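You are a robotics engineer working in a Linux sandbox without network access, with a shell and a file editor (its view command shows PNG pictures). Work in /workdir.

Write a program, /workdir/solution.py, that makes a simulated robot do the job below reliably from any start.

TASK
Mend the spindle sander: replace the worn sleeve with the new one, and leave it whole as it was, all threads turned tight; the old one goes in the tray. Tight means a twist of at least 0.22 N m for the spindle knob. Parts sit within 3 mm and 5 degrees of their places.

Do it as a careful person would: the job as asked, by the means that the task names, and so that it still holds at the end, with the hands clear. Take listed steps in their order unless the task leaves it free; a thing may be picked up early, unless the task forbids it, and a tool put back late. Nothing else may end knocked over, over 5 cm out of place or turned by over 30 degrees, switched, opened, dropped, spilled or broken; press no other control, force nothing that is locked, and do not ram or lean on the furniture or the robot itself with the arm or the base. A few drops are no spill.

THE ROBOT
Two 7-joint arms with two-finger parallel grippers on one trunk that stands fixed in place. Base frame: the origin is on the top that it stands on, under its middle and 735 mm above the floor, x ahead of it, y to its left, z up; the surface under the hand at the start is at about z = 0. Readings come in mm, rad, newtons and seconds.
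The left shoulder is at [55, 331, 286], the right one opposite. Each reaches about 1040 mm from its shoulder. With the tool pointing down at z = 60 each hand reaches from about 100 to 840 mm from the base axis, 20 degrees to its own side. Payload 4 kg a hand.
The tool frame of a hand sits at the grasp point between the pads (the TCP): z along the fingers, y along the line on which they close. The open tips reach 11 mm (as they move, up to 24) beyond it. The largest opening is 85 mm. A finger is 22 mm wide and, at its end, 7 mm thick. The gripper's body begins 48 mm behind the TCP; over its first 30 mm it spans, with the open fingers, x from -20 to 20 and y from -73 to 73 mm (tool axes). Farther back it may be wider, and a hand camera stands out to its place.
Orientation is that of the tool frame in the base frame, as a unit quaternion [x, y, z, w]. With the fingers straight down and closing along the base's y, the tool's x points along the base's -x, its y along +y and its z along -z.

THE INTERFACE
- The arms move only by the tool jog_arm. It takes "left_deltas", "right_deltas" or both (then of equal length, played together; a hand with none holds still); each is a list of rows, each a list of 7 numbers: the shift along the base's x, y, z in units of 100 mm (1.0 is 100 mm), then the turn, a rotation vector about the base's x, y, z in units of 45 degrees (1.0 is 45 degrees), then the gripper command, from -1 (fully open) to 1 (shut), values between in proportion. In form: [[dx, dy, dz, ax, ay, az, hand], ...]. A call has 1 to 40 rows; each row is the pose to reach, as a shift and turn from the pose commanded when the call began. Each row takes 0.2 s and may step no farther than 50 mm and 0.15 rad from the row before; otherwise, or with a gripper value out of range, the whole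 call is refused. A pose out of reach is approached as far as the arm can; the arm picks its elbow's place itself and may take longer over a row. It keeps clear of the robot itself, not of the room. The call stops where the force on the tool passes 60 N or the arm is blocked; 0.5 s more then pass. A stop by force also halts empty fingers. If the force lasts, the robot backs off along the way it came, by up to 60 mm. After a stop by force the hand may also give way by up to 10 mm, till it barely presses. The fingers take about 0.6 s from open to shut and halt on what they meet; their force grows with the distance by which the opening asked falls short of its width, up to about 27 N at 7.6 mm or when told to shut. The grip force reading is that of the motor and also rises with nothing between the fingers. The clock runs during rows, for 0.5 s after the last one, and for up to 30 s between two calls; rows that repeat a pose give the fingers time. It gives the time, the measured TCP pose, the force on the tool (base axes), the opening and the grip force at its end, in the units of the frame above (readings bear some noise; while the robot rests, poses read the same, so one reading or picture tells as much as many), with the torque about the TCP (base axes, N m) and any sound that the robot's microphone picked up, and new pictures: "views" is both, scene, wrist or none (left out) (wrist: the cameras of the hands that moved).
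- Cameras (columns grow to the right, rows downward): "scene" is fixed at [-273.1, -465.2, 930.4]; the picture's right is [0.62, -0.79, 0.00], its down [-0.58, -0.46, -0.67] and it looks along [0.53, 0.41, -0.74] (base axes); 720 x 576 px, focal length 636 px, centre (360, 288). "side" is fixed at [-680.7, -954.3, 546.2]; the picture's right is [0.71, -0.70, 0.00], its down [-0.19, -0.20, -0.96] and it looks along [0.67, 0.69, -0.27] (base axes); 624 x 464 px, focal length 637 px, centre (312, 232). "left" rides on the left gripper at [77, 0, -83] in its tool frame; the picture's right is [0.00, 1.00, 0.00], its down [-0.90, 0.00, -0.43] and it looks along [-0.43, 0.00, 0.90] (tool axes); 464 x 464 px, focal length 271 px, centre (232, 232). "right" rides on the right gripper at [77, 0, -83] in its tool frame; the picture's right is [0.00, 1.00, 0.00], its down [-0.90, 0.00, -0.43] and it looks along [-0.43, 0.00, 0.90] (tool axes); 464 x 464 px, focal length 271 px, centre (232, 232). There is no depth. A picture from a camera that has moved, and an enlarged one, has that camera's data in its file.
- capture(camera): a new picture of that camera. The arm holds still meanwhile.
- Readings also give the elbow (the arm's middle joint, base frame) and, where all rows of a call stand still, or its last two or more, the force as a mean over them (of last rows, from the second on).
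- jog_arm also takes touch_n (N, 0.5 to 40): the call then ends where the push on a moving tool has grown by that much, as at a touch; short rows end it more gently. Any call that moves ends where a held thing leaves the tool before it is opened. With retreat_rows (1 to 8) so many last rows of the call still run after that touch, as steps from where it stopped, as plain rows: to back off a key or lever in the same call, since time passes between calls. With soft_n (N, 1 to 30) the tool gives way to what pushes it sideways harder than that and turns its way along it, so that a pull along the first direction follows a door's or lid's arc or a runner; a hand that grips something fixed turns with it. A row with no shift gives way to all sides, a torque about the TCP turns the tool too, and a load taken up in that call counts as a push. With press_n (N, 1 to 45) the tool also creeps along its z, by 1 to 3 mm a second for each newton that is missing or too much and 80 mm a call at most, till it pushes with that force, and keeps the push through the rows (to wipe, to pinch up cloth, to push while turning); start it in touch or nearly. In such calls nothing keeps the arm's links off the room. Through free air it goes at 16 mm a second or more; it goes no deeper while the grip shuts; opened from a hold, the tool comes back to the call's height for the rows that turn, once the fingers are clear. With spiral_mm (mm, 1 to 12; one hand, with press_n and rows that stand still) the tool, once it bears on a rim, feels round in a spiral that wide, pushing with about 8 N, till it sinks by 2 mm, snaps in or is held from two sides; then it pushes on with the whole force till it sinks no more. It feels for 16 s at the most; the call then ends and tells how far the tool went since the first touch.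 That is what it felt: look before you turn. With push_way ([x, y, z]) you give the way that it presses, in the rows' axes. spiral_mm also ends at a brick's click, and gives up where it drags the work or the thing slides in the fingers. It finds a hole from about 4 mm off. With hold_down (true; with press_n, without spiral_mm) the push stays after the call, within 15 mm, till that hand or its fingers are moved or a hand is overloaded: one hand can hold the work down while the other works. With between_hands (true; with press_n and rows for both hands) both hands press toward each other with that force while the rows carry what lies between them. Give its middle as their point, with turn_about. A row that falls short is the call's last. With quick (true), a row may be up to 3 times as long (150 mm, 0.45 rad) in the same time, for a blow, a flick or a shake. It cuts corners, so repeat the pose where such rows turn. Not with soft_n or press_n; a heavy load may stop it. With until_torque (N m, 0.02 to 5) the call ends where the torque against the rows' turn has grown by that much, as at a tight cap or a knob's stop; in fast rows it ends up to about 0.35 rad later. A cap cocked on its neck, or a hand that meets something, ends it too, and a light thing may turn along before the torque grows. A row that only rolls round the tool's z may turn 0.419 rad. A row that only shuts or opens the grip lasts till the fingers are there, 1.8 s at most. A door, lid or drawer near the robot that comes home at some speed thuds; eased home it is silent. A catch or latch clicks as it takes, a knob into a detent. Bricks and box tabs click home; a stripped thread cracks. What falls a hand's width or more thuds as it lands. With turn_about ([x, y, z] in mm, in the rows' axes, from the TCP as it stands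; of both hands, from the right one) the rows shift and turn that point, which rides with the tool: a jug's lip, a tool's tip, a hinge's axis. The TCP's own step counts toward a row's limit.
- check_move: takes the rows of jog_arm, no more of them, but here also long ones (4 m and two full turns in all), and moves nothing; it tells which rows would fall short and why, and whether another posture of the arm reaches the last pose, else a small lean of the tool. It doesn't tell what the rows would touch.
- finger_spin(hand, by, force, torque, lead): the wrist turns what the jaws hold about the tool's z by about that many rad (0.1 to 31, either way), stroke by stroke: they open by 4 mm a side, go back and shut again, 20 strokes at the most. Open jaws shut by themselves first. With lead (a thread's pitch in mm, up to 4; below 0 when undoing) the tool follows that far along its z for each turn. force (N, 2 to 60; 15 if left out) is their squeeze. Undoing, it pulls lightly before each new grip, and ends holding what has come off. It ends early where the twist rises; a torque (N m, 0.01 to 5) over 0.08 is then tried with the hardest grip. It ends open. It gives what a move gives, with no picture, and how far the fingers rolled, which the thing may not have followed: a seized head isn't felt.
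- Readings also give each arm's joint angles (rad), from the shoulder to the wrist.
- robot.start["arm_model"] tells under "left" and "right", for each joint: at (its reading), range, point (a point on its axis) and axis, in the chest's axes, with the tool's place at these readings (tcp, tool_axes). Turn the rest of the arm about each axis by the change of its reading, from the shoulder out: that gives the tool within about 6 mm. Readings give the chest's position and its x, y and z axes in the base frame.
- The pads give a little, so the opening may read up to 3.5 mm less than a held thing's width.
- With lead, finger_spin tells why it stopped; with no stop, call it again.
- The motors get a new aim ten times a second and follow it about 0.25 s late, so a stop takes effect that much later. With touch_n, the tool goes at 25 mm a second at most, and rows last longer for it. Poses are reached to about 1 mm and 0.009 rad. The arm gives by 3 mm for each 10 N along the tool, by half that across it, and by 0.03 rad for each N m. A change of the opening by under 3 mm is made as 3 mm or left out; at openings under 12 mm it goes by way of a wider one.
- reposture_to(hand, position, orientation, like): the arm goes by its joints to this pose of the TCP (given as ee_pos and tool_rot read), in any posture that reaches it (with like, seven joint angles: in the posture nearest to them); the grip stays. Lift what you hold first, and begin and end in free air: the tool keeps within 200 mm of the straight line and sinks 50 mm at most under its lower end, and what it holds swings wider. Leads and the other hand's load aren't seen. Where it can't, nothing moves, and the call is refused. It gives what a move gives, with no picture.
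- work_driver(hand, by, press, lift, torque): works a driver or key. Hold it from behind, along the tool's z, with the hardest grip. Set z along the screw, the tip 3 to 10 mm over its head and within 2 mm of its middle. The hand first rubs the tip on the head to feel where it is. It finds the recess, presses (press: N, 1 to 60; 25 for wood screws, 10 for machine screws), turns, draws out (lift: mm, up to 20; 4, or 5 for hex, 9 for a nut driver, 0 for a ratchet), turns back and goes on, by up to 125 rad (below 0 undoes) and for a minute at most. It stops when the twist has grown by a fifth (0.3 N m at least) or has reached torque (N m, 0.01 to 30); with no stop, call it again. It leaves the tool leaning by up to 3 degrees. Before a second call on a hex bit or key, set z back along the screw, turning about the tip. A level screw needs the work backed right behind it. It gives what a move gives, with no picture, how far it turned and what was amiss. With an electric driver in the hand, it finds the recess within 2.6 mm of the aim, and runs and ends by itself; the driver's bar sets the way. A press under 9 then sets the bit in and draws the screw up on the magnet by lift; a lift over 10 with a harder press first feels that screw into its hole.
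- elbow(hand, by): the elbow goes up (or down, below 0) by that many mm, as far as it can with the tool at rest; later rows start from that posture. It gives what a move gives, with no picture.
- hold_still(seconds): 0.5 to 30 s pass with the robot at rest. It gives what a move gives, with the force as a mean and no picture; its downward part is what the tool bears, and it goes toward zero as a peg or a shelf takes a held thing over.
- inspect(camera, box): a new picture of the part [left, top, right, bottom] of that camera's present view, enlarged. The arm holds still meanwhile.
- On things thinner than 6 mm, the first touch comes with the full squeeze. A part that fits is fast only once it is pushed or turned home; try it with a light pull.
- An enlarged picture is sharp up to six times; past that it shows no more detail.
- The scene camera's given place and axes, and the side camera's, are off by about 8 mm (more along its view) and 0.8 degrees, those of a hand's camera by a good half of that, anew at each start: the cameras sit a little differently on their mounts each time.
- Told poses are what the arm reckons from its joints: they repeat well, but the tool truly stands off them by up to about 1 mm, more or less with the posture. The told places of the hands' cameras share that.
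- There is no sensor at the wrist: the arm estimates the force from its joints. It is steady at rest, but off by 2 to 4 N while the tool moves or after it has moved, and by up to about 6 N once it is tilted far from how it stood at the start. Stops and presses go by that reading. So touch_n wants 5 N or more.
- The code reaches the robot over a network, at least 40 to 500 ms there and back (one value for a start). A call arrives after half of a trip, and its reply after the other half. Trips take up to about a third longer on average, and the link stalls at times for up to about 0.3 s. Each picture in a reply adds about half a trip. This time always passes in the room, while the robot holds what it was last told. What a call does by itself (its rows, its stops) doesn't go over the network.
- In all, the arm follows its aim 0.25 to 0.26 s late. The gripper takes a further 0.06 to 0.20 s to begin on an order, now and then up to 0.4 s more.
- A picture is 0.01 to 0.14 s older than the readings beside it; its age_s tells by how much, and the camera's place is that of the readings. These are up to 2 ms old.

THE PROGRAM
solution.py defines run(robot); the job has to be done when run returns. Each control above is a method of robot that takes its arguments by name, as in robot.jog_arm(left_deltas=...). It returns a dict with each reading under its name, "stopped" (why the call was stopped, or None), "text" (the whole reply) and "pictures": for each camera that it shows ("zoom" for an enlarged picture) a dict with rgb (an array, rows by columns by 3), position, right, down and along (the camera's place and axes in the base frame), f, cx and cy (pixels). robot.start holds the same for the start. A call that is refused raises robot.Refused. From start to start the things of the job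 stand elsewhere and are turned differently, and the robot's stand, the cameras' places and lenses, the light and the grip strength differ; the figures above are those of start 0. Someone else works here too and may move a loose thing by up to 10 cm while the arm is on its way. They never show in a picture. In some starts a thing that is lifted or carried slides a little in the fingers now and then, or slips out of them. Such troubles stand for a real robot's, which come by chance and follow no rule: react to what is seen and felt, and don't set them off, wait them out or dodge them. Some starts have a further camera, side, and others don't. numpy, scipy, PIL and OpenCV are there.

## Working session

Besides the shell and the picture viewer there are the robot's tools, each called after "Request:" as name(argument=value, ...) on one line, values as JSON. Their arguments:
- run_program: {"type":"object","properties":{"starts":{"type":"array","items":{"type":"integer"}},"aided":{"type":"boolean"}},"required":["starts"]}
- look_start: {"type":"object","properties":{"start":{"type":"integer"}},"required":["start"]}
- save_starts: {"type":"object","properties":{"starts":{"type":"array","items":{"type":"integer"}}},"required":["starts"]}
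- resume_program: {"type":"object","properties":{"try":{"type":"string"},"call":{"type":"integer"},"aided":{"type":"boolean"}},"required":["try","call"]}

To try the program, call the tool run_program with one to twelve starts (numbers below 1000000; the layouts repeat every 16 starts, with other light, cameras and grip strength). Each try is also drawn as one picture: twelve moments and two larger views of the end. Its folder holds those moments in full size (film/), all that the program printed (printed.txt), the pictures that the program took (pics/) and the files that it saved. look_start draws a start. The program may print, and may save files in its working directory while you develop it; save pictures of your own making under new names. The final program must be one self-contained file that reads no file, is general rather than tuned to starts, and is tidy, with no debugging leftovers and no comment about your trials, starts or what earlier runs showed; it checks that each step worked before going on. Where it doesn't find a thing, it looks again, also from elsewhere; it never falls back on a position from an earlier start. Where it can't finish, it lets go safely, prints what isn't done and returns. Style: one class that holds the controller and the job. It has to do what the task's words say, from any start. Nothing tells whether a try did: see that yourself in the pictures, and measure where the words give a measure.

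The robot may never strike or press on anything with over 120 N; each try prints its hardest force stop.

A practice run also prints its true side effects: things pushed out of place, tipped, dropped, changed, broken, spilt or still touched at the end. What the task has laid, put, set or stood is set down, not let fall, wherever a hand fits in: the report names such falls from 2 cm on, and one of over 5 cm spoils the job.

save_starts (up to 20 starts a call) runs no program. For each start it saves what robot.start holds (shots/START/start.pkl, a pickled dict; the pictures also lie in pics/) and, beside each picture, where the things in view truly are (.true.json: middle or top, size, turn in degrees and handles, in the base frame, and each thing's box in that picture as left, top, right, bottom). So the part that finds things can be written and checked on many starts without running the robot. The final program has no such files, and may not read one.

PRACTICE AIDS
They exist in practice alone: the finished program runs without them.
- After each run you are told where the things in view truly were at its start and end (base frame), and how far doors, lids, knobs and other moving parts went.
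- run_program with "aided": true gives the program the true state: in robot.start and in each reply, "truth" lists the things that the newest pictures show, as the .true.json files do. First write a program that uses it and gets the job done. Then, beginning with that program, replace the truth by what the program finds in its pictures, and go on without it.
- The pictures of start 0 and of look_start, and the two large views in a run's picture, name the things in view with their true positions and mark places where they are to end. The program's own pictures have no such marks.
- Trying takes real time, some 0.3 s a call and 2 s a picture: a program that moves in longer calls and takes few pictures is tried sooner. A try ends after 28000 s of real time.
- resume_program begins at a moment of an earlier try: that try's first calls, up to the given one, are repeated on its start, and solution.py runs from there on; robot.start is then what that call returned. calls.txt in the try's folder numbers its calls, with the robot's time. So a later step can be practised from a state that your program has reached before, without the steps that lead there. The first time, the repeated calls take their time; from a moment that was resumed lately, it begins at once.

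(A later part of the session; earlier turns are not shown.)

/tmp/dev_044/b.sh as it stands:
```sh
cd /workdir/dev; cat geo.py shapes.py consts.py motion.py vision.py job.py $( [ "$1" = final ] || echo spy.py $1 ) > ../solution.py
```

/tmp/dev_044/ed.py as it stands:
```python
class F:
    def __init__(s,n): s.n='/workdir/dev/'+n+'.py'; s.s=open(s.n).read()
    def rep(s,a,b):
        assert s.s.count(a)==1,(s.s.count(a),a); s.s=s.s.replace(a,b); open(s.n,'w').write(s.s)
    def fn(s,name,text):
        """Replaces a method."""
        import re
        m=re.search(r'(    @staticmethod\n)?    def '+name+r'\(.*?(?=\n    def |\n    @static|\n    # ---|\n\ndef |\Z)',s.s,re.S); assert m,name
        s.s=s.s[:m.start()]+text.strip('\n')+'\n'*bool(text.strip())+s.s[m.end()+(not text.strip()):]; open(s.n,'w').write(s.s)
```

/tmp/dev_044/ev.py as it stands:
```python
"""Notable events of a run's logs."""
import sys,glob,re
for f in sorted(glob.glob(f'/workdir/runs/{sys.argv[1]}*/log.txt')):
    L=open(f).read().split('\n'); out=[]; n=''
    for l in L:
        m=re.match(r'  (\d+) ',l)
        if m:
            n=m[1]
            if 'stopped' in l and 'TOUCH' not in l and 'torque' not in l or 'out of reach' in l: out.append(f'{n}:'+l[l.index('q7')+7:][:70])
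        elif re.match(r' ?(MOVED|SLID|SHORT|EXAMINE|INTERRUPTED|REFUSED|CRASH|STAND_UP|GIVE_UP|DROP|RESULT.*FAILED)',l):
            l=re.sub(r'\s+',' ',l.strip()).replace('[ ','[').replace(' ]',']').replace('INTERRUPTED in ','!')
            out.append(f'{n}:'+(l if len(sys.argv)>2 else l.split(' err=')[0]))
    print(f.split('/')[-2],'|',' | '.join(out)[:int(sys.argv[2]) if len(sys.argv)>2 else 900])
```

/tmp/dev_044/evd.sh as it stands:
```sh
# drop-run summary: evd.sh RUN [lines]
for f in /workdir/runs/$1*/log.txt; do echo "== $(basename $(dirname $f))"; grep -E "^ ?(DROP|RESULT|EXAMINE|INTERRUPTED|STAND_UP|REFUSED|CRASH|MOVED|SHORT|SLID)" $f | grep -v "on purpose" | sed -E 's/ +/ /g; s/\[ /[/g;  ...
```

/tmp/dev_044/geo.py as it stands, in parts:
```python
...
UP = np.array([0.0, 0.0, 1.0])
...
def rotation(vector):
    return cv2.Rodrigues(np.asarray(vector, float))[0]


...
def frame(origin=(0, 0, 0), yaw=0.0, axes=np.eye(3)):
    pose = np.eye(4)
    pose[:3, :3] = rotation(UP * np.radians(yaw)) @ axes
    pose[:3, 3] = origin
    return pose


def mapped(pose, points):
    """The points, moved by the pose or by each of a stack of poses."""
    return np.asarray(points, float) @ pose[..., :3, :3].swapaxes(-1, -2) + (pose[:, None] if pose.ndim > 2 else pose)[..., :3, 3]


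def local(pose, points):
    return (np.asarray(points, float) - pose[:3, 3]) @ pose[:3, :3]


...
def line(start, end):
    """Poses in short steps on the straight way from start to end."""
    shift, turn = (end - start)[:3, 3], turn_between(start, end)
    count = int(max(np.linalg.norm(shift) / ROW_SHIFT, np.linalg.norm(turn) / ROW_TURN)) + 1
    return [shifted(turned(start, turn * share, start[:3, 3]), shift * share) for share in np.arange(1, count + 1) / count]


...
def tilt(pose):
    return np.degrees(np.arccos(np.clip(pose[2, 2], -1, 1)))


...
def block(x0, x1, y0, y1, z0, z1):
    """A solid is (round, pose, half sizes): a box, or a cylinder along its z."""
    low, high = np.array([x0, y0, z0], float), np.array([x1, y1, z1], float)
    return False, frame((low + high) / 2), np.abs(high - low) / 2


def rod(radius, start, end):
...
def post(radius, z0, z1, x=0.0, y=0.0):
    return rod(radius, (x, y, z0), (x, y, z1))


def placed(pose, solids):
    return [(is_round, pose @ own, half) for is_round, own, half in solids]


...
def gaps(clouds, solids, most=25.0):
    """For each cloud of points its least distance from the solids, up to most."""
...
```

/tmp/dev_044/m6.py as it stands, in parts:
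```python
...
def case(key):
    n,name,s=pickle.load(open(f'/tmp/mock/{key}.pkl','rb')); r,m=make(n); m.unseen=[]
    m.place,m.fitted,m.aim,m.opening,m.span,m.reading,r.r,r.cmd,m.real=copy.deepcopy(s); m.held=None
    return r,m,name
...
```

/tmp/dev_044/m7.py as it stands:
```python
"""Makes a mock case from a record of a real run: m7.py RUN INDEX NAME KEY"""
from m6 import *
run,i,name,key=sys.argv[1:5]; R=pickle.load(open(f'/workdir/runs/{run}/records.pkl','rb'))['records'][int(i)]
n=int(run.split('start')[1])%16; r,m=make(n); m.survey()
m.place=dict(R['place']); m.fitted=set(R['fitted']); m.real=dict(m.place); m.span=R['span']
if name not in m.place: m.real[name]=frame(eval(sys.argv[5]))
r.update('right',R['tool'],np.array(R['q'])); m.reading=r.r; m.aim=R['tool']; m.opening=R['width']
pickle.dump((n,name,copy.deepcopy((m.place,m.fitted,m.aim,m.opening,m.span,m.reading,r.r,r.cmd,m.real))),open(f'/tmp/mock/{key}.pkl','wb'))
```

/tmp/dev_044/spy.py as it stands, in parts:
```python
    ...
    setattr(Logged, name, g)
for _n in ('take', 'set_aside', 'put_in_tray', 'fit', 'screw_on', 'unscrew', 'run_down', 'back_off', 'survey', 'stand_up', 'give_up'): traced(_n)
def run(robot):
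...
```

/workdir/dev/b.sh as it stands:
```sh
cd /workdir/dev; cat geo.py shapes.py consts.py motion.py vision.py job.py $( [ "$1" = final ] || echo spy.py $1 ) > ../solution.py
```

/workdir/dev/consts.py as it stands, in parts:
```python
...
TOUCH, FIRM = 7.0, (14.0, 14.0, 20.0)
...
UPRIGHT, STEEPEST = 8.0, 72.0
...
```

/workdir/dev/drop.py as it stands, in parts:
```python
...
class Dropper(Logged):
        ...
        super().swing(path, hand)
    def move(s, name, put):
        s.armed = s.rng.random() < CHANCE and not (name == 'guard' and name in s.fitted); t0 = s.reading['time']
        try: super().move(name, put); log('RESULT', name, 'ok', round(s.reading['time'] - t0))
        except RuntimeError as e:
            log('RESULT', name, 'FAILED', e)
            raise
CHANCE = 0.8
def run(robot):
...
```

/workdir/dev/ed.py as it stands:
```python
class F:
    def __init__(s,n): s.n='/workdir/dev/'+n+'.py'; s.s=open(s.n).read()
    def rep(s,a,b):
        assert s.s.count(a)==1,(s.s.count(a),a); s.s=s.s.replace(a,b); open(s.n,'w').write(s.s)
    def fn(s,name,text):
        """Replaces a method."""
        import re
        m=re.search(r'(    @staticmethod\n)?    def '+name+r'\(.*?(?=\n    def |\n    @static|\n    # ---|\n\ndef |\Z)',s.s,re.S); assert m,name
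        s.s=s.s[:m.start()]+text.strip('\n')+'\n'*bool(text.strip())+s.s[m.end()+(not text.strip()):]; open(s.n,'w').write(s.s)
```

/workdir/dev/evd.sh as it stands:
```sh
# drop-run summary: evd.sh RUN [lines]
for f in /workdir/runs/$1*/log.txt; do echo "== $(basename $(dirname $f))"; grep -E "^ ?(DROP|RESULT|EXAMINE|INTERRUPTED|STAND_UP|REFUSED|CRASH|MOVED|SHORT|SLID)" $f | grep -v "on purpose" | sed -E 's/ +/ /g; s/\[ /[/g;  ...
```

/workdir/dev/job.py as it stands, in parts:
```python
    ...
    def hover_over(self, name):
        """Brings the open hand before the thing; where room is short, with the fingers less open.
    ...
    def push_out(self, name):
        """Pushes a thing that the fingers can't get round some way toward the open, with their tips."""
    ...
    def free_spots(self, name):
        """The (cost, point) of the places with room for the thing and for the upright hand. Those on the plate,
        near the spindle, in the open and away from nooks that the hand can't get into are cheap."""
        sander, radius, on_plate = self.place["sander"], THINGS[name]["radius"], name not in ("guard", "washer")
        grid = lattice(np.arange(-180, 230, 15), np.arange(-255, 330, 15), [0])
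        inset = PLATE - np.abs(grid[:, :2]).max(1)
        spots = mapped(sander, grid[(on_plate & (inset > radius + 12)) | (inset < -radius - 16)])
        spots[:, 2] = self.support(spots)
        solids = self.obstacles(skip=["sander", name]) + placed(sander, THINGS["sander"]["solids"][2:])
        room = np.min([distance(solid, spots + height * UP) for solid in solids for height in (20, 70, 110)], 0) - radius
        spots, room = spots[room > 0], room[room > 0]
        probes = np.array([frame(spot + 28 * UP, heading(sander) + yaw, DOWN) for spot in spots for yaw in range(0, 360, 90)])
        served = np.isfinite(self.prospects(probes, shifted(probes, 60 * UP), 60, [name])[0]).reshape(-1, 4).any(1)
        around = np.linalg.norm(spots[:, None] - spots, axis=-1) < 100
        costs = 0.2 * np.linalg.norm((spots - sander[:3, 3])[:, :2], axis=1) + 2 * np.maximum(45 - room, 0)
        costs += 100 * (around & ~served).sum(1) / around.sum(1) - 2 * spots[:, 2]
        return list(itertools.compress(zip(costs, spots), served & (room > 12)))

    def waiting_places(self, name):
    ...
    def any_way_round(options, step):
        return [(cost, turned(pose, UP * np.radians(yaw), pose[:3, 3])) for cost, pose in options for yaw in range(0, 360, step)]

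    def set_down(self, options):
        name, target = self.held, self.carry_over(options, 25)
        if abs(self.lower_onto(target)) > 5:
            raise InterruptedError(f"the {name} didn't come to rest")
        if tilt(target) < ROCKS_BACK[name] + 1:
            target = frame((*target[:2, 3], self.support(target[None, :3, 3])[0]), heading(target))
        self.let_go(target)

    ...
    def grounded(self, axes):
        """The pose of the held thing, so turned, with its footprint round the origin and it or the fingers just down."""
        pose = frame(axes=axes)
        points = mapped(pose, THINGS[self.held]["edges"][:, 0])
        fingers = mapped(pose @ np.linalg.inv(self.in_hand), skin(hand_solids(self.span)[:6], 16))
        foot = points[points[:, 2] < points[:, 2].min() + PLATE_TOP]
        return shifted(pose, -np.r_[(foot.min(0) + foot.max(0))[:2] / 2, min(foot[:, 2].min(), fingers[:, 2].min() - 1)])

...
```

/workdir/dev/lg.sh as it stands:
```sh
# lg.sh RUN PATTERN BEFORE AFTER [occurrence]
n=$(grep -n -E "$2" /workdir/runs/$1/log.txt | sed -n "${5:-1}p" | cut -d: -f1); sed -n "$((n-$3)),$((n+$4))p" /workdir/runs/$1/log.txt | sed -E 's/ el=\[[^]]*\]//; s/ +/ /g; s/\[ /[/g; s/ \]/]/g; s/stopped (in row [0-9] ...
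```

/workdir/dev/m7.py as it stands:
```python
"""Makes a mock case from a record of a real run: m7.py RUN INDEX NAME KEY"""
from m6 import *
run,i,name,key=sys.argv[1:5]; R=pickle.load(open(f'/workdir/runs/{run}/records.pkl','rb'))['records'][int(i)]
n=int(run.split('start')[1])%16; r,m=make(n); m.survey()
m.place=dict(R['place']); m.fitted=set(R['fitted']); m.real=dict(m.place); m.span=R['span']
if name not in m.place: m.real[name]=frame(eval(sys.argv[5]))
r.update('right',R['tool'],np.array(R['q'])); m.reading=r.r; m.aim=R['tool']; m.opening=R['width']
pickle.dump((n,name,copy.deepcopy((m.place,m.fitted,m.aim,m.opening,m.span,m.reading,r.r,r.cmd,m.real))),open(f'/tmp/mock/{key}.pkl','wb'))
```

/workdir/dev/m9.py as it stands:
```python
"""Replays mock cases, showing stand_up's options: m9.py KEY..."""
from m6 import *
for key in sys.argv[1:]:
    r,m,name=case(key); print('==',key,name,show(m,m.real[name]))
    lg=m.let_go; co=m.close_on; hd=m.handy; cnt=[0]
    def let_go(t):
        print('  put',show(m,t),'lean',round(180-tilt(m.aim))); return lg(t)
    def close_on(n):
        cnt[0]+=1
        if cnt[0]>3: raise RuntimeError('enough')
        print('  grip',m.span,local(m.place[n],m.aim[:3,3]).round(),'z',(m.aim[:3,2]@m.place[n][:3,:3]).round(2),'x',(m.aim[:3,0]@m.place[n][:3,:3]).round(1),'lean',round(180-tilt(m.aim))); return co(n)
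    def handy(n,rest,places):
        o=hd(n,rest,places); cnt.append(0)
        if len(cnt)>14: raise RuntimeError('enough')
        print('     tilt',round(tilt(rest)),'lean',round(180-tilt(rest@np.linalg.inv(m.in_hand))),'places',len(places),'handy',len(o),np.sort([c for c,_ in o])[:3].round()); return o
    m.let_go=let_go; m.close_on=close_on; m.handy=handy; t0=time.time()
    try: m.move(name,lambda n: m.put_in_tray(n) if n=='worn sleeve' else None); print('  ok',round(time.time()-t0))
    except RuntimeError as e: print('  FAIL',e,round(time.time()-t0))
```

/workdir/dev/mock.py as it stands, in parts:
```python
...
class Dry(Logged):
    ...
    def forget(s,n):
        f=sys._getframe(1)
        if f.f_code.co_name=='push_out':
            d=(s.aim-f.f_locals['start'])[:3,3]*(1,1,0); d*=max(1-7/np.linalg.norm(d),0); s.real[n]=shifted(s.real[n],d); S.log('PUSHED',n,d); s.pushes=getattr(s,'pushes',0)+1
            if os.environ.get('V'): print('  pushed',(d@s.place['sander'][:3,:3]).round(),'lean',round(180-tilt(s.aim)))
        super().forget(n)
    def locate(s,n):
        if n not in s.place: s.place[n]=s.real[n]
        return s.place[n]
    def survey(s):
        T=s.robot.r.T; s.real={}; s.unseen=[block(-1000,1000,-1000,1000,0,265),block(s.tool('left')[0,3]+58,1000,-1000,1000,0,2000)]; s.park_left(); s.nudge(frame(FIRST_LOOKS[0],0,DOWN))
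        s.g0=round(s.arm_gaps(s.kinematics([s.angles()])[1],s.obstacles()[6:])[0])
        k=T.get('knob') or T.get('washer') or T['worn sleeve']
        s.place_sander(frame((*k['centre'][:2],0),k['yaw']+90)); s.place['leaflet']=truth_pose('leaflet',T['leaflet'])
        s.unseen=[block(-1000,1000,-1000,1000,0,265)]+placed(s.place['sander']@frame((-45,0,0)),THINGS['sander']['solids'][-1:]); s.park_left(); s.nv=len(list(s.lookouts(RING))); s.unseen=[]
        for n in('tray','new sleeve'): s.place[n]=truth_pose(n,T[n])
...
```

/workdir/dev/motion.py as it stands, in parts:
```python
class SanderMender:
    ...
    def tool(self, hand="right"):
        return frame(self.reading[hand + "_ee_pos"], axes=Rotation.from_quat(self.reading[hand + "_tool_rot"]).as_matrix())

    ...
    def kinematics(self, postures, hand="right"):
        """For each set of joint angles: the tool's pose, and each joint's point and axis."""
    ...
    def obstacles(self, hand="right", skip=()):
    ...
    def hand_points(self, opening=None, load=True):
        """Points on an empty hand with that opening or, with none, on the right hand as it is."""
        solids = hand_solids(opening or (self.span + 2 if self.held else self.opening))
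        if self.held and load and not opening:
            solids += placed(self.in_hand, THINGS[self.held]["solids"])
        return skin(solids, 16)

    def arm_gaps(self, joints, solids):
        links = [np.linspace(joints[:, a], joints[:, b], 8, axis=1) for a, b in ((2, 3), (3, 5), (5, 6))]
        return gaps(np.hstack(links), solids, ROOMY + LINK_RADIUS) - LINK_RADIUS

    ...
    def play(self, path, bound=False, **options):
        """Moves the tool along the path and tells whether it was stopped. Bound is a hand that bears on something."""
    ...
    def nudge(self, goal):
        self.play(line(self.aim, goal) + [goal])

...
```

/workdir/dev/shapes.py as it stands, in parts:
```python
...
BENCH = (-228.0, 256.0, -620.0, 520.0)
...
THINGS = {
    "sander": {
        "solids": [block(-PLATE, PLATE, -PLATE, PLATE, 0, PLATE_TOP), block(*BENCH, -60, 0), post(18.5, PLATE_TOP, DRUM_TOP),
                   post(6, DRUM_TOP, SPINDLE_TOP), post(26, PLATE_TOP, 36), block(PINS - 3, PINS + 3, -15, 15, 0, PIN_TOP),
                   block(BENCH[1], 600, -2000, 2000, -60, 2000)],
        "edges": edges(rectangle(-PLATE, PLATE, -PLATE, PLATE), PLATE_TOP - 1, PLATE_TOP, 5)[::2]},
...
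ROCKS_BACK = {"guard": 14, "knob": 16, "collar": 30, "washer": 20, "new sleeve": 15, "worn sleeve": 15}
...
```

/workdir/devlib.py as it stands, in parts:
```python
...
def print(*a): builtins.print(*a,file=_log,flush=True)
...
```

```bash
cd /workdir/dev; python - <<'E'
from ed import F
j=F('job')
j.rep('''        costs += 100 * (around & ~served).sum(1) / around.sum(1) - 2 * spots[:, 2]
''','''        costs += 100 * (around & ~served).sum(1) / around.sum(1) - 2 * spots[:, 2]
        costs += np.maximum(THINGS[name]["height"] + 30 + BENCH[0] - local(sander, spots)[:, 0], 0)
''')
j.rep('''        near the spindle, in the open and away from nooks that the hand can't get into are cheap."""''','''        near the spindle, in the open, and away from the bench's edge and from nooks out of reach are cheap."""''')
s=open('drop.py').read()
s=s.replace('''    def move(s, name, put):
''','''    def hover_over(s, name):
        if name not in s.fitted and s.pushy and s.rng.random() < 0.5:
            s.pushy = False; s.locate(name); s.push_out(name); raise InterruptedError('pushed on purpose')
        return super().hover_over(name)
    def move(s, name, put):
        s.pushy = PUSHY
''').replace('CHANCE = 0.8','CHANCE = 0.6; PUSHY = True')
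open('drop.py','w').write(s)
s=open('spy.py').read()
s=s.replace("'stand_up', 'give_up')","'stand_up', 'give_up', 'push_out')")
open('spy.py','w').write(s)
E
sed -i 's/STAND_UP|REFUSED/STAND_UP|PUSH_OUT|REFUSED/; s/s\/STAND_UP.\*\/UP\/;/s\/STAND_UP.*\/UP\/; s\/PUSH_OUT\/PUSH\/;/' evd.sh; sed -i 's/STAND_UP|GIVE_UP/STAND_UP|PUSH_OUT|GIVE_UP/' ev.py
sh b.sh; export OMP_NUM_THREADS=1 OPENBLAS_NUM_THREADS=1; (python mock.py 0 1 2 3 4 5 6 7 > /tmp/a.txt 2>&1 &  python mock.py 8 9 10 11 12 13 14 15 > /tmp/b.txt 2>&1; wait); cat /tmp/a.txt /tmp/b.txt | cut -c1-170 | sed 's/elb.*top/top/; s/L \[[^]]*\]//'; sh b.sh drop.py
```

```text
0 ok 6 556 s cpu 24 top 169  {gu: [165, 60, -7], kn: [-60, 60], co: [45, -75], wa: [-165, 75], wo: [54, 235]}
1 ok 6 581 s cpu 23 top 163  {gu: [-165, 90, -7], kn: [-60, 60], co: [45, 75], wa: [-90, 165], wo: [54, 235]}
2 ok 6 579 s cpu 21 top 170  {gu: [165, 60, -7], kn: [-60, -60], co: [-75, 30], wa: [-165, -30], wo: [54, 235]}
3 ok 6 568 s cpu 22 top 173  {gu: [165, 60, -7], kn: [-60, -60], co: [30, -75], wa: [-165, -30], wo: [54, 235]}
4 ok 6 564 s cpu 23 top 169  {gu: [165, 60, -7], kn: [-60, 60], co: [45, -75], wa: [-165, 75], wo: [54, 235]}
5 ok 6 558 s cpu 31 top 169  {gu: [165, 60, -6], kn: [-60, 60], co: [45, -75], wa: [-165, 75], wo: [58, 235]}
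6 ok 6 575 s cpu 32 top 166  {gu: [165, 60, -7], kn: [-60, -60], co: [-75, 30], wa: [-165, -30], wo: [54, 235]}
7 ok 6 551 s cpu 29 top 171  {gu: [-30, -165, -6], kn: [-60, 60], co: [45, 75], wa: [-165, 30], wo: [58, 235]}
8 ok 6 558 s cpu 31 top 169  {gu: [165, 60, -6], kn: [-60, 60], co: [45, -75], wa: [-165, 75], wo: [58, 235]}
9 ok 6 589 s cpu 23 top 289  {gu: [165, 60, -7], kn: [-60, -60], co: [30, -75], wa: [-180, 60], wo: [54, 235]}
10 ok 6 561 s cpu 21 top 171  {gu: [165, 60, -7], kn: [-60, 60], co: [30, -75], wa: [-165, 30], wo: [54, 235]}
11 ok 6 564 s cpu 20 top 170  {gu: [165, 60, -7], kn: [-60, -60], co: [30, -75], wa: [-165, -30], wo: [54, 235]}
12 ok 6 578 s cpu 26 top 171  {gu: [165, 60, -7], kn: [-60, -60], co: [-75, 30], wa: [-165, -30], wo: [54, 235]}
13 ok 6 559 s cpu 33 top 169  {gu: [165, 60, -7], kn: [-60, 60], co: [45, -75], wa: [-165, 75], wo: [54, 235]}
14 ok 6 576 s cpu 33 top 188  {gu: [165, 60, -7], kn: [-60, 60], co: [45, -75], wa: [-165, 75], wo: [54, 235]}
15 ok 6 583 s cpu 31 top 256  {gu: [165, 60, -7], kn: [-60, -60], co: [30, -75], wa: [-165, -30], wo: [54, 235]}
```

```bash
cd /workdir/dev; python - <<'E'
from ed import F
j=F('job')
j.rep('''                self.play(line(self.aim, ends[np.abs(starts - start).sum((1, 2)).argmin()]), touch_n=FIRM[0])
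            self.forget(name)
''','''                self.play(line(self.aim, ends[np.abs(starts - start).sum((1, 2)).argmin()]), touch_n=FIRM[0])
            self.span = None
            self.forget(name)
            self.nudge(self.aim @ frame(-60 * UP))
''')
E
sh b.sh drop.py
```

```text
(no output)
```

Request:
run_program(starts=[59,60,61,62], aided=true)

```text
start 59: the program ran to its end; ended at 1065 s after 491 calls; force stops 0; side effects: none; picture: runs/045_start59/film.png
truly, at the start (base frame, mm): new sleeve middle [122.0, -93.0, 37.0], turned -167.0 degrees; drum washer middle [186.0, 132.0, 116.0], turned -96.0 degrees; brass collar middle [186.0, 132.0, 127.0], turned -96.0 degrees; spindle guard middle [218.0, 129.0, 101.0], turned -96.0 degrees; spindle knob middle [186.0, 132.0, 147.0], turned -96.0 degrees; worn sleeve middle [186.0, 132.0, 73.0], turned -96.0 degrees; worn tray top [268.0, 360.0, 6.0], turned -96.0 degrees; leaflet middle [293.0, -222.0, 133.0], turned -96.0 degrees; tray middle [268.0, 360.0, 18.0], turned -96.0 degrees
truly, at the end (base frame, mm): new sleeve middle [186.0, 132.0, 73.0], turned 172.0 degrees; drum washer middle [186.0, 132.0, 116.0], turned -157.0 degrees; brass collar middle [186.0, 133.0, 127.0], turned -125.0 degrees; spindle guard middle [218.0, 128.0, 101.0], turned -96.0 degrees; spindle knob middle [186.0, 132.0, 147.0], turned 168.0 degrees; worn sleeve middle [267.0, 360.0, 43.0], turned -97.0 degrees; worn tray top [268.0, 360.0, 6.0], turned -96.0 degrees; tray middle [268.0, 360.0, 18.0], turned -96.0 degrees; leaflet middle [293.0, -222.0, 133.0], turned -96.0 degrees

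start 60: the program ran to its end; ended at 684 s after 253 calls; force stops 0; side effects: none; picture: runs/045_start60/film.png
truly, at the start (base frame, mm): new sleeve middle [125.0, -105.0, 37.0], turned -73.0 degrees; drum washer middle [186.0, 132.0, 116.0], turned -97.0 degrees; brass collar middle [186.0, 132.0, 127.0], turned -97.0 degrees; spindle guard middle [218.0, 129.0, 101.0], turned -97.0 degrees; spindle knob middle [186.0, 132.0, 147.0], turned -97.0 degrees; worn sleeve middle [186.0, 132.0, 73.0], turned -97.0 degrees; worn tray top [268.0, 359.0, 6.0], turned -97.0 degrees; tray middle [268.0, 359.0, 18.0], turned -97.0 degrees
truly, at the end (base frame, mm): new sleeve middle [125.0, -105.0, 37.0], turned -73.0 degrees; drum washer middle [186.0, 132.0, 116.0], turned -97.0 degrees; brass collar middle [186.0, 132.0, 127.0], turned -97.0 degrees; spindle guard middle [326.0, 177.0, 69.0], turned -96.0 degrees; spindle knob middle [27.0, 195.0, 13.0], turned 38.0 degrees; worn sleeve middle [186.0, 132.0, 73.0], turned -97.0 degrees; worn tray top [268.0, 359.0, 6.0], turned -97.0 degrees; tray middle [268.0, 359.0, 18.0], turned -97.0 degrees
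Stopped, because the knob can't be stood up. Not done: take the knob off; take the collar off; take the washer off; put the worn sleeve in the tray; put the new sleeve on; put the washer on; put the collar on; put the knob on; put the guard on.

start 61: the program ran to its end; ended at 772 s after 183 calls; force stops 0; side effects: none; picture: runs/045_start61/film.png
truly, at the start (base frame, mm): new sleeve middle [110.0, -177.0, 37.0], turned 98.0 degrees; drum washer middle [186.0, 32.0, 116.0], turned -97.0 degrees; brass collar middle [186.0, 32.0, 127.0], turned -97.0 degrees; spindle guard middle [218.0, 29.0, 101.0], turned -97.0 degrees; spindle knob middle [186.0, 32.0, 147.0], turned -97.0 degrees; worn sleeve middle [186.0, 32.0, 73.0], turned -97.0 degrees; worn tray top [268.0, 259.0, 6.0], turned -97.0 degrees; tray middle [268.0, 259.0, 18.0], turned -97.0 degrees; leaflet middle [281.0, -319.0, 133.0], turned -99.0 degrees
truly, at the end (base frame, mm): new sleeve middle [110.0, -177.0, 37.0], turned 98.0 degrees; drum washer middle [186.0, 32.0, 116.0], turned -97.0 degrees; brass collar middle [186.0, 32.0, 127.0], turned -97.0 degrees; spindle guard middle [326.0, 77.0, 69.0], turned -96.0 degrees; spindle knob middle [18.0, 181.0, 13.0], turned 49.0 degrees; worn sleeve middle [187.0, 32.0, 73.0], turned -95.0 degrees; worn tray top [268.0, 259.0, 6.0], turned -97.0 degrees; tray middle [268.0, 259.0, 18.0], turned -97.0 degrees
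Stopped, because the hand has no way to the knob. Not done: take the knob off; take the collar off; take the washer off; put the worn sleeve in the tray; put the new sleeve on; put the washer on; put the collar on; put the knob on; put the guard on.

start 62: the program ran to its end; ended at 631 s after 160 calls; force stops 0; side effects: none; picture: runs/045_start62/film.png
truly, at the start (base frame, mm): new sleeve middle [41.0, -91.0, 37.0], turned -12.0 degrees; drum washer middle [186.0, 32.0, 116.0], turned -97.0 degrees; brass collar middle [186.0, 32.0, 127.0], turned -97.0 degrees; spindle guard middle [218.0, 29.0, 101.0], turned -97.0 degrees; spindle knob middle [186.0, 32.0, 147.0], turned -97.0 degrees; worn sleeve middle [186.0, 32.0, 73.0], turned -97.0 degrees; worn tray top [268.0, 259.0, 6.0], turned -97.0 degrees; tray middle [268.0, 259.0, 18.0], turned -97.0 degrees
truly, at the end (base frame, mm): new sleeve middle [41.0, -91.0, 37.0], turned -12.0 degrees; drum washer middle [186.0, 32.0, 116.0], turned -97.0 degrees; brass collar middle [186.0, 32.0, 127.0], turned -97.0 degrees; spindle guard middle [325.0, 77.0, 69.0], turned -96.0 degrees; spindle knob middle [125.0, 102.0, 51.0], turned 28.0 degrees; worn sleeve middle [186.0, 32.0, 73.0], turned -97.0 degrees; worn tray top [268.0, 259.0, 6.0], turned -97.0 degrees; tray middle [268.0, 259.0, 18.0], turned -97.0 degrees
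Stopped, because there is no way for the knob. Not done: take the knob off; take the collar off; take the washer off; put the worn sleeve in the tray; put the new sleeve on; put the washer on; put the collar on; put the knob on; put the guard on.
```

```bash
cd /workdir; sh dev/evd.sh 045 40
```

```text
== 045_start59
OK 32|DROP knob [-59 -59 141]|EX 0.77 [120 82 45] 0 e=[0 -0 0] tilt 0/0|OK 230|DROP collar [-41 17 159]|EX 0.92 [145 155 39] 0 e=[-0 0 0] tilt 0/0|PUSH collar|EX 0.89 [172 179 39] 0 e=[-0 0 0] tilt 0/0|OK 95|DROP washer [-165 -26 122]|EX 0.90 [17 127 4] 0 e=[0 -0 0] tilt 0/0|PUSH washer|EX 0.90 [26 110 4] 0 e=[0 0 0] tilt 0/0|OK 94|OK 34|OK 33|DROP washer [-148 -12 135]|EX 0.88 [37 137 4] 0 e=[0 0 0] tilt 0/0|PUSH washer|EX 0.89 [29 102 4] 0 e=[-0 0 0] tilt 0/0|OK 93|DROP collar [-75 30 153]|EX 0.89 [112 172 39] 0 e=[0 -0 0] tilt 0/0|OK 49|PUSH knob|EX 0.82 [136 107 45] 0 e=[0 0 0] tilt 0/0|DROP knob [-46 -27 107]|EX 0.79 [137 109 45] 0 e=[-0 -0 0] tilt 0/0|OK 270|SLID #118 [-4 -0 18] [0 -4 -0] err=[3 -0 2] tilt 4/0|DROP guard [167 57 66]|EX 0.77 [315 176 68] 0 e=[0 0 -0] tilt 0/0|PUSH guard|OK 89|
== 045_start60
SLID #11 [-0 0 7] [-0 -0 0] err=[0 0 -0] tilt 1/2|OK 36|DROP knob [-60 -58 137]|EX 0.70 [125 -207 12] 180 e=[-0 -0 -0] tilt 180/180|UP|PUSH knob|EX 0.77 [2 93 11] 177 e=[-0 1 -1] tilt 177/180|5 UP|!the knob can't be stood up|RESULT knob FAILED the knob can't be stood up|
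== 045_start61
OK 35|DROP knob [-55 56 159]|EX 0.62 [118 -24 50] 88 e=[-0 -1 -1] tilt 88/90|PUSH knob|EX 0.56 [122 -0 51] 90 e=[-0 -0 0] tilt 90/90|UP|2 !there is no way for the knob|UP|2 !there is no way for the knob|UP|2 !there is no way for the knob|UP|PUSH knob|!the hand has no way to the knob|UP|SLID #36 [0 -0 1] [-0 10 0] err=[0 -0 -0] tilt 10/1|MOVED #37 0.75 off=7 err=[-1 -0 0] tilt 0/0|PUSH knob|!the hand has no way to the knob|RESULT knob FAILED the hand has no way to the knob|
== 045_start62
EX 0.56 [41 -90 37] 0 e=[0 0 0] tilt 0/0|OK 32|DROP knob [-59 62 95]|EX 0.54 [117 127 51] 90 e=[1 -0 0] tilt 90/90|PUSH knob|EX 0.54 [123 101 51] 90 e=[0 -0 0] tilt 90/90|UP|2 !there is no way for the knob|UP|2 !there is no way for the knob|UP|2 !there is no way for the knob|UP|2 !there is no way for the knob|UP|SLID #34 [-0 0 0] [0 -7 0] err=[-0 -0 1] tilt 97/89|2 !there is no way for the knob|RESULT knob FAILED there is no way for the knob|UP|!there is no way for the knob|
```

```bash
cd /workdir; for s in 60 61 62; do echo == $s; grep -A600 "DROP knob" runs/045_start$s/log.txt | grep -E -B1 "^ (short|SHORT|ROUTE|NOGOAL|EXAMINE|MOVED)|^(STAND_UP|PUSH)" | grep -v "^--" | sed -E 's/ el=\[[^]]*\]//; s/ +/ /g; s/\[ /[/g; s/ \]/]/g; s/dq=.*off=[0-9.]+//; s/ t=[0-9]+//; s/F=\[[^]]*\] //; s/err=.*tilt/tilt/; s/stopped.*//' | cut -c1-80 | grep -v -E "gauge|find|confirm" | uniq | head -32 | tr '\n' '|'; echo; done
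```

```text
== 60
 EXAMINE knob True 0.70 [125.8 -207.8 12.7] 180 False tilt 180/180| 120 jog3 p=[129.5 -198.8 51.5] y=-115 l=36 w=40.0 q7=-0.0 |STAND_UP knob| ROUTE None 12.8s| ROUTE None 17.2s| ROUTE 5 7.2s| 130 jog10 p=[14.6 130.1 26.4] y=-67 l=36 w=40.0 q7=0.2 | short knob 0.3|PUSH_OUT knob| EXAMINE knob True 0.77 [2.6 93.1 11.4] 177 False tilt 177/180| 156 jog3 p=[0.8 99.6 51.6] y=-70 l=27 w=39.6 q7=0.1 |STAND_UP knob| 163 jog10 p=[121.4 181.6 58.3] y=2 l=27 w=39.6 q7=1.0 | short knob -2.3| ROUTE None 14.5s| ROUTE None 13.5s| 174 jog3 p=[120.1 181.4 83.6] y=4 l=27 w=40.0 q7=1.0 |STAND_UP knob| 180 jog10 p=[29.3 136.7 26.8] y=-19 l=27 w=40.0 q7=0.4 | short knob -0.0| ROUTE None 8.9s| ROUTE None 7.8s| ROUTE None 7.7s| 191 jog3 p=[27.1 141.3 51.2] y=-37 l=36 w=38.4 q7=0.3 |STAND_UP knob| ROUTE 5 4.8s| 201 jog11 p=[390.4 308.1 26.6] y=-13 l=36 w=38.4 q7=1.3 | short knob 0.0| 212 jog3 p=[395.4 304.5 51.7] y=2 l=27 w=39.6 q7=1.6 |STAND_UP knob| ROUTE 7 3.5s| 223 jog10 p=[48.7 180.2 27.1] y=-166 l=27 w=39.6 q7=-0.8 |
== 61
 EXAMINE knob True 0.62 [118.9 -24. 50.] 88 False tilt 88/90|PUSH_OUT knob| EXAMINE knob True 0.56 [122.2 -0.2 51.8] 90 False tilt 90/90| 134 jog3 p=[128.9 -11.8 92.] y=-96 l=28 w=38.3 q7=1.6 |STAND_UP knob| ROUTE None 18.7s| ROUTE None 30.0s| ROUTE None 19.4s| ROUTE None 26.0s| NOGOAL of 10|TAKE knob|STAND_UP knob| ROUTE None 16.1s| ROUTE None 14.9s| ROUTE None 17.1s| ROUTE None 13.0s| NOGOAL of 10|TAKE knob|STAND_UP knob| ROUTE None 9.9s| ROUTE None 12.2s| ROUTE None 12.8s| ROUTE None 9.6s| NOGOAL of 10|TAKE knob|STAND_UP knob| ROUTE 5 8.9s| 153 jog10 p=[52. 192.2 23.8] y=8 l=72 w=38.3 q7=0.6 | short knob -0.6| ROUTE None 9.7s| ROUTE None 10.1s| NOGOAL of 10|
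== 62
 EXAMINE knob True 0.54 [117.5 127.9 51.8] 90 False tilt 90/90|PUSH_OUT knob| EXAMINE knob True 0.54 [123.4 101.8 51.8] 90 False tilt 90/90| 144 jog3 p=[111.7 112. 91.9] y=-72 l=34 w=38.4 q7=-0.3 |STAND_UP knob| ROUTE None 11.5s| ROUTE None 18.0s| ROUTE None 12.3s| ROUTE None 11.4s| NOGOAL of 16|TAKE knob|STAND_UP knob| ROUTE None 11.3s| ROUTE None 13.7s| ROUTE None 7.3s| ROUTE None 8.7s| NOGOAL of 16|TAKE knob|STAND_UP knob| ROUTE None 7.1s| ROUTE None 7.6s| ROUTE None 12.2s| ROUTE None 6.8s| NOGOAL of 16|TAKE knob|STAND_UP knob| ROUTE None 7.9s| ROUTE None 6.0s| ROUTE None 5.4s| ROUTE None 5.8s| NOGOAL of 16|TAKE knob|
```

```bash
cd /workdir/dev; sh b.sh; export OMP_NUM_THREADS=1 OPENBLAS_NUM_THREADS=1; for s in 60 61 62; do grep -A600 "DROP knob" ../runs/045_start$s/log.txt | grep -E "confirm knob" | head -2 | cut -c1-30; done; cat > /tmp/d.py <<'E'
import sys; sys.path.insert(0,'/workdir/dev')
from m6 import *
for key in sys.argv[1:]:
    r,m,name=case(key); ro=m.route; n=[0]; co=m.close_on
    def route(goal,hand='right'):
        p=ro(goal,hand)
        if p is None or len(p)>4:
            T,P,_=m.kinematics([goal]); print('  ',p and len(p),'q',np.round(goal,1),'tcp',T[0,:3,3].round(),'z',T[0,:3,2].round(1),'wrist',P[0,5].round(),'elbow',P[0,3].round(),'arm',m.arm_gaps(P,m.obstacles()).round(),'hand',gaps(mapped(T,m.hand_points()),m.obstacles()).round()); n[0]+=1
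            if n[0]>3: raise RuntimeError('enough')
        return p
    def close_on(n): print('  grip',m.span,local(m.place[n],m.aim[:3,3]).round(),'z',(m.aim[:3,2]@m.place[n][:3,:3]).round(2),'x',(m.aim[:3,0]@m.place[n][:3,:3]).round(1),'lean',round(180-tilt(m.aim))); return co(n)
    m.route=route; m.close_on=close_on
    try: m.move(name,lambda n: None)
    except RuntimeError as e: print(e)
E
```

```text
 confirm knob #20 0.63 off=1.3
 confirm knob #21 0.51 off=0.5
 confirm knob #23 0.59 off=0.2
 confirm knob #24 0.51 off=0.4
 confirm knob #27 0.64 off=0.0
 confirm knob #28 0.66 off=0.7
```

```bash
cd /workdir/dev; export OMP_NUM_THREADS=1 OPENBLAS_NUM_THREADS=1; python m7.py 045_start60 20 knob k60; python m7.py 045_start61 23 knob k61; python m7.py 045_start62 27 knob k62; (timeout 250 python -u /tmp/d.py k61 > /tmp/a.txt 2>&1 & timeout 250 python -u /tmp/d.py k62 k60 > /tmp/b.txt 2>&1; wait); cat /tmp/a.txt /tmp/b.txt | sed -E 's/ +/ /g; s/\. / /g; s/\.\]/]/g'
```

```text
 grip 39 [-12 10 24] z [ 0.7 -0.6 -0.3] x [-0.2 0.2 -1 ] lean 28
 None q [2.4 1.3 0.4 1.3 0.7 1.4 0.7] tcp [ 6 183 49] z [ 0.9 0.1 -0.3] wrist [-285 142 145] elbow [-238 -51 389] arm [25] hand [25]
 None q [2.4 1.3 0.4 1.4 0.7 1.3 0.6] tcp [ 33 150 49] z [ 0.9 0.1 -0.3] wrist [-259 109 145] elbow [-240 -61 409] arm [25] hand [20]
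 None q [2.3 1.4 0.4 1.1 0.4 1.7 0.7] tcp [ 29 127 49] z [ 0.9 -0.3 -0.3] wrist [-254 208 145] elbow [-202 -10 365] arm [25] hand [25]
 None q [2.4 1.3 0.4 1.2 0.7 1.4 0.7] tcp [ 23 196 49] z [ 0.9 0.1 -0.3] wrist [-269 155 145] elbow [-227 -40 388] arm [25] hand [25]
enough
 grip 39 [-4 15 27] z [ 0.2 -0.9 -0.5] x [ 0.1 -0.4 0.9] lean 34
 None q [ 2.4 1.2 0.4 1.3 0.5 1.4 -2.4] tcp [ 0 127 52] z [ 0.9 -0.1 -0.5] wrist [-275 146 193] elbow [-224 -55 429] arm [25] hand [25]
 None q [ 2.3 1.3 0.8 1.3 0.1 1.5 -2.2] tcp [119 105 84] z [ 0.8 -0.4 -0.5] wrist [-124 234 225] elbow [-193 -15 404] arm [25] hand [25]
 None q [ 2.3 1.3 0.4 1.2 0.5 1.4 -2.4] tcp [ 37 183 52] z [ 0.9 -0.1 -0.5] wrist [-238 202 193] elbow [-193 -18 412] arm [25] hand [25]
 None q [ 2.3 1.3 0.4 1.1 0.5 1.5 -2.3] tcp [ 7 187 52] z [ 0.9 -0.1 -0.5] wrist [-268 206 193] elbow [-203 -22 400] arm [25] hand [25]
enough
 grip 39 [-11 3 -0] z [ 0.6 -0.1 0.8] x [-0.8 0.2 0.6] lean 36
 5 q [ 2.5 1 0.4 1.6 0.7 1 -2.4] tcp [ -8 148 56] z [ 0.8 0.2 -0.6] wrist [-246 73 238] elbow [-219 -98 500] arm [25] hand [23]
 None q [ 1.2 1.1 0 1.2 -0.6 1.4 2.5] tcp [ 56 169 68] z [-0.7 -0.2 -0.7] wrist [265 235 286] elbow [190 11 495] arm [23] hand [8]
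 None q [ 1.4 0.8 0 1.5 -0.5 1.1 -0.8] tcp [ 40 164 80] z [-0.4 -0.1 -0.9] wrist [174 206 356] elbow [131 -24 566] arm [25] hand [21]
 None q [ 1.6 0.7 0 1.6 -0.2 0.9 2 ] tcp [ 17 156 85] z [-0.1 -0 -1 ] wrist [ 63 171 390] elbow [ 68 -57 606] arm [25] hand [25]
enough
```

```bash
cd /workdir/dev; python - <<'E'
from ed import F
f=F('shapes')
f.rep('''STAND = [post(54, 0, 50, x=10), post(45, 50, 100, x=10), block(-125, 72, -30, 30, 88, 122),
         rod(22, (-15, 0, 115), (-175, 0, 900)), post(52, 0, 340, 60, 330), post(52, 0, 340, 60, -330)]''',
'''# The slants at which a thing can be laid on the way to standing up, in degrees.
HALFWAY = {"guard": [90], "knob": [54.5, 105]}
# The robot's own mast and the feet of its arms. The arms keep in front of the mast.
STAND = [post(54, 0, 50, x=10), post(45, 50, 100, x=10), block(-125, 72, -30, 30, 88, 122),
         rod(22, (-15, 0, 115), (-175, 0, 900)), post(52, 0, 340, 60, 330), post(52, 0, 340, 60, -330),
         *placed(frame((-15, 0, 115), axes=rotation((0, -0.2, 0))), [block(-900, 0, -15, 15, -100, 900)])]''')
j=F('job')
j.fn('stand_up','''
    def stand_up(self, name):
        """Sets the held thing down in the open: upright, or nearly so, or else so that it can be stood up next."""
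        def about(axis, degrees):
            return rotation(axis / (np.linalg.norm(axis) + 1e-9) * np.radians(degrees))

        grip, lying = np.linalg.inv(self.in_hand), (self.tool() @ self.in_hand)[:3, :3]
        pivots = [self.aim[:3, 1], -self.aim[:3, 1]] if tilt(lying) > 120 else [np.cross(lying[:, 2], UP)]
        ways = [(0, np.eye(3)), (15, about(np.cross(grip[:3, 2], -UP), min(ROCKS_BACK[name], 180 - tilt(grip)))), (140, lying)]
        ways += [(80, about(pivot, tilt(lying) - slant) @ lying) for slant in HALFWAY.get(name, ()) for pivot in pivots
                 if slant < tilt(lying) - 20]
        spots, options = sorted(self.free_spots(name), key=lambda spot: spot[0]), []
        places = self.any_way_round([(cost / 3, frame(spot)) for cost, spot in spots[::len(spots) // 50 + 1]], 24)
        for extra, axes in ways:
            lean = 180 - tilt(axes @ grip[:3, :3])
            if lean < STEEPEST + 1 and sum(cost < extra + 60 for cost, _ in options) < 20:
                options += [(extra + 3 * max(lean - 45, 0) + cost, pose) for cost, pose in self.handy(name, self.grounded(axes), places)]
        self.set_down(options)
''')
E
sed -i 's/s.obstacles()\[6:\]/s.obstacles()[7:]/' mock.py; sh b.sh; export V=1 OMP_NUM_THREADS=1 OPENBLAS_NUM_THREADS=1; (timeout 500 python -u m9.py k61 f201_2 > /tmp/a.txt 2>&1 & timeout 500 python -u m9.py k62 k60 > /tmp/b.txt 2>&1; wait); cat /tmp/a.txt /tmp/b.txt | sed -E 's/ +/ /g; s/\. / /g; s/\.\]/]/g; s/places [0-9]+//' | cut -c1-100
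```

```text
== k61 knob [-61 -27 52] tilt 90 head 7 z [ 0.1 -1 0 ]
 grip 39 [-12 10 24] z [ 0.7 -0.6 -0.3] x [-0.2 0.2 -1 ] lean 28
 tilt 0 lean 72  handy 0 []
 tilt 16 lean 56  handy 5 [13 44 70]
 tilt 90 lean 28  handy 31 [120 121 130]
 tilt 55 lean 26  handy 40 [86 87 90]
 put [-66 48 32] tilt 0 head 8 z [0 0 1] lean 56
 grip 39 [-0 0 31] z [-0 -0 -1] x [-0.3 1 -0 ] lean 0
 ok 16
== f201_2 knob [-49 39 58] tilt 180 head -77 z [-0 0 -1]
 grip 39 [-2 8 -1] z [ 0.1 -0.4 0.9] x [-0.2 0.9 0.5] lean 27
 tilt 180 lean 27  handy 18 [121 136 136]
 tilt 105 lean 48  handy 0 []
 put [194 61 26] tilt 180 head -53 z [-0 0 -1] lean 27
 grip 39 [-11 3 -0] z [ 0.6 -0.1 0.8] x [-0.8 0.2 0.6] lean 36
 tilt 180 lean 36  handy 11 [121 131 141]
 tilt 105 lean 39  handy 0 []
 put [196 164 26] tilt 180 head -5 z [ 0 0 -1] lean 36
 grip 39 [-8 -2 -1] z [0.4 0.1 0.9] x [-0.9 -0.2 0.5] lean 27
 tilt 180 lean 27  handy 43 [121 122 128]
 tilt 105 lean 48  handy 0 []
 put [180 1 26] tilt 180 head -29 z [ 0 -0 -1] lean 27
 FAIL enough 27
== k62 knob [-63 51 52] tilt 90 head -144 z [-0.6 0.8 0 ]
 grip 39 [-4 15 27] z [ 0.2 -0.9 -0.5] x [ 0.1 -0.4 0.9] lean 34
 tilt 0 lean 63  handy 0 []
 tilt 16 lean 47  handy 27 [29 29 30]
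 put [-175 78 0] tilt 0 head -89 z [0 0 1] lean 47
 grip 39 [-0 0 31] z [-0 -0 -1] x [-0.8 -0.6 0 ] lean 0
 ok 8
== k60 knob [ -22 -345 26] tilt 180 head -123 z [ 0 0 -1]
 grip 39 [-11 3 -0] z [ 0.6 -0.1 0.8] x [-0.8 0.2 0.6] lean 36
 tilt 180 lean 36  handy 6 [133 134 135]
 tilt 105 lean 39  handy 2 [147 148]
 put [-135 32 26] tilt 105 head -34 z [-0.9 -0.2 -0.3] lean 39
 grip 39 [-5 1 22] z [ 0.8 -0.2 -0.5] x [ 0.5 -0.1 0.9] lean 45
 tilt 0 lean 60  handy 3 [40 65 85]
 tilt 16 lean 44  handy 16 [33 35 36]
 tilt 105 lean 45  handy 16 [129 143 145]
 tilt 55 lean 6  handy 109 [79 85 86]
 put [-174 3 0] tilt 0 head -137 z [0 0 1] lean 44
 grip 39 [-0 -0 31] z [ 0 0 -1] x [-0.3 -1 -0 ] lean 0
 ok 35
```

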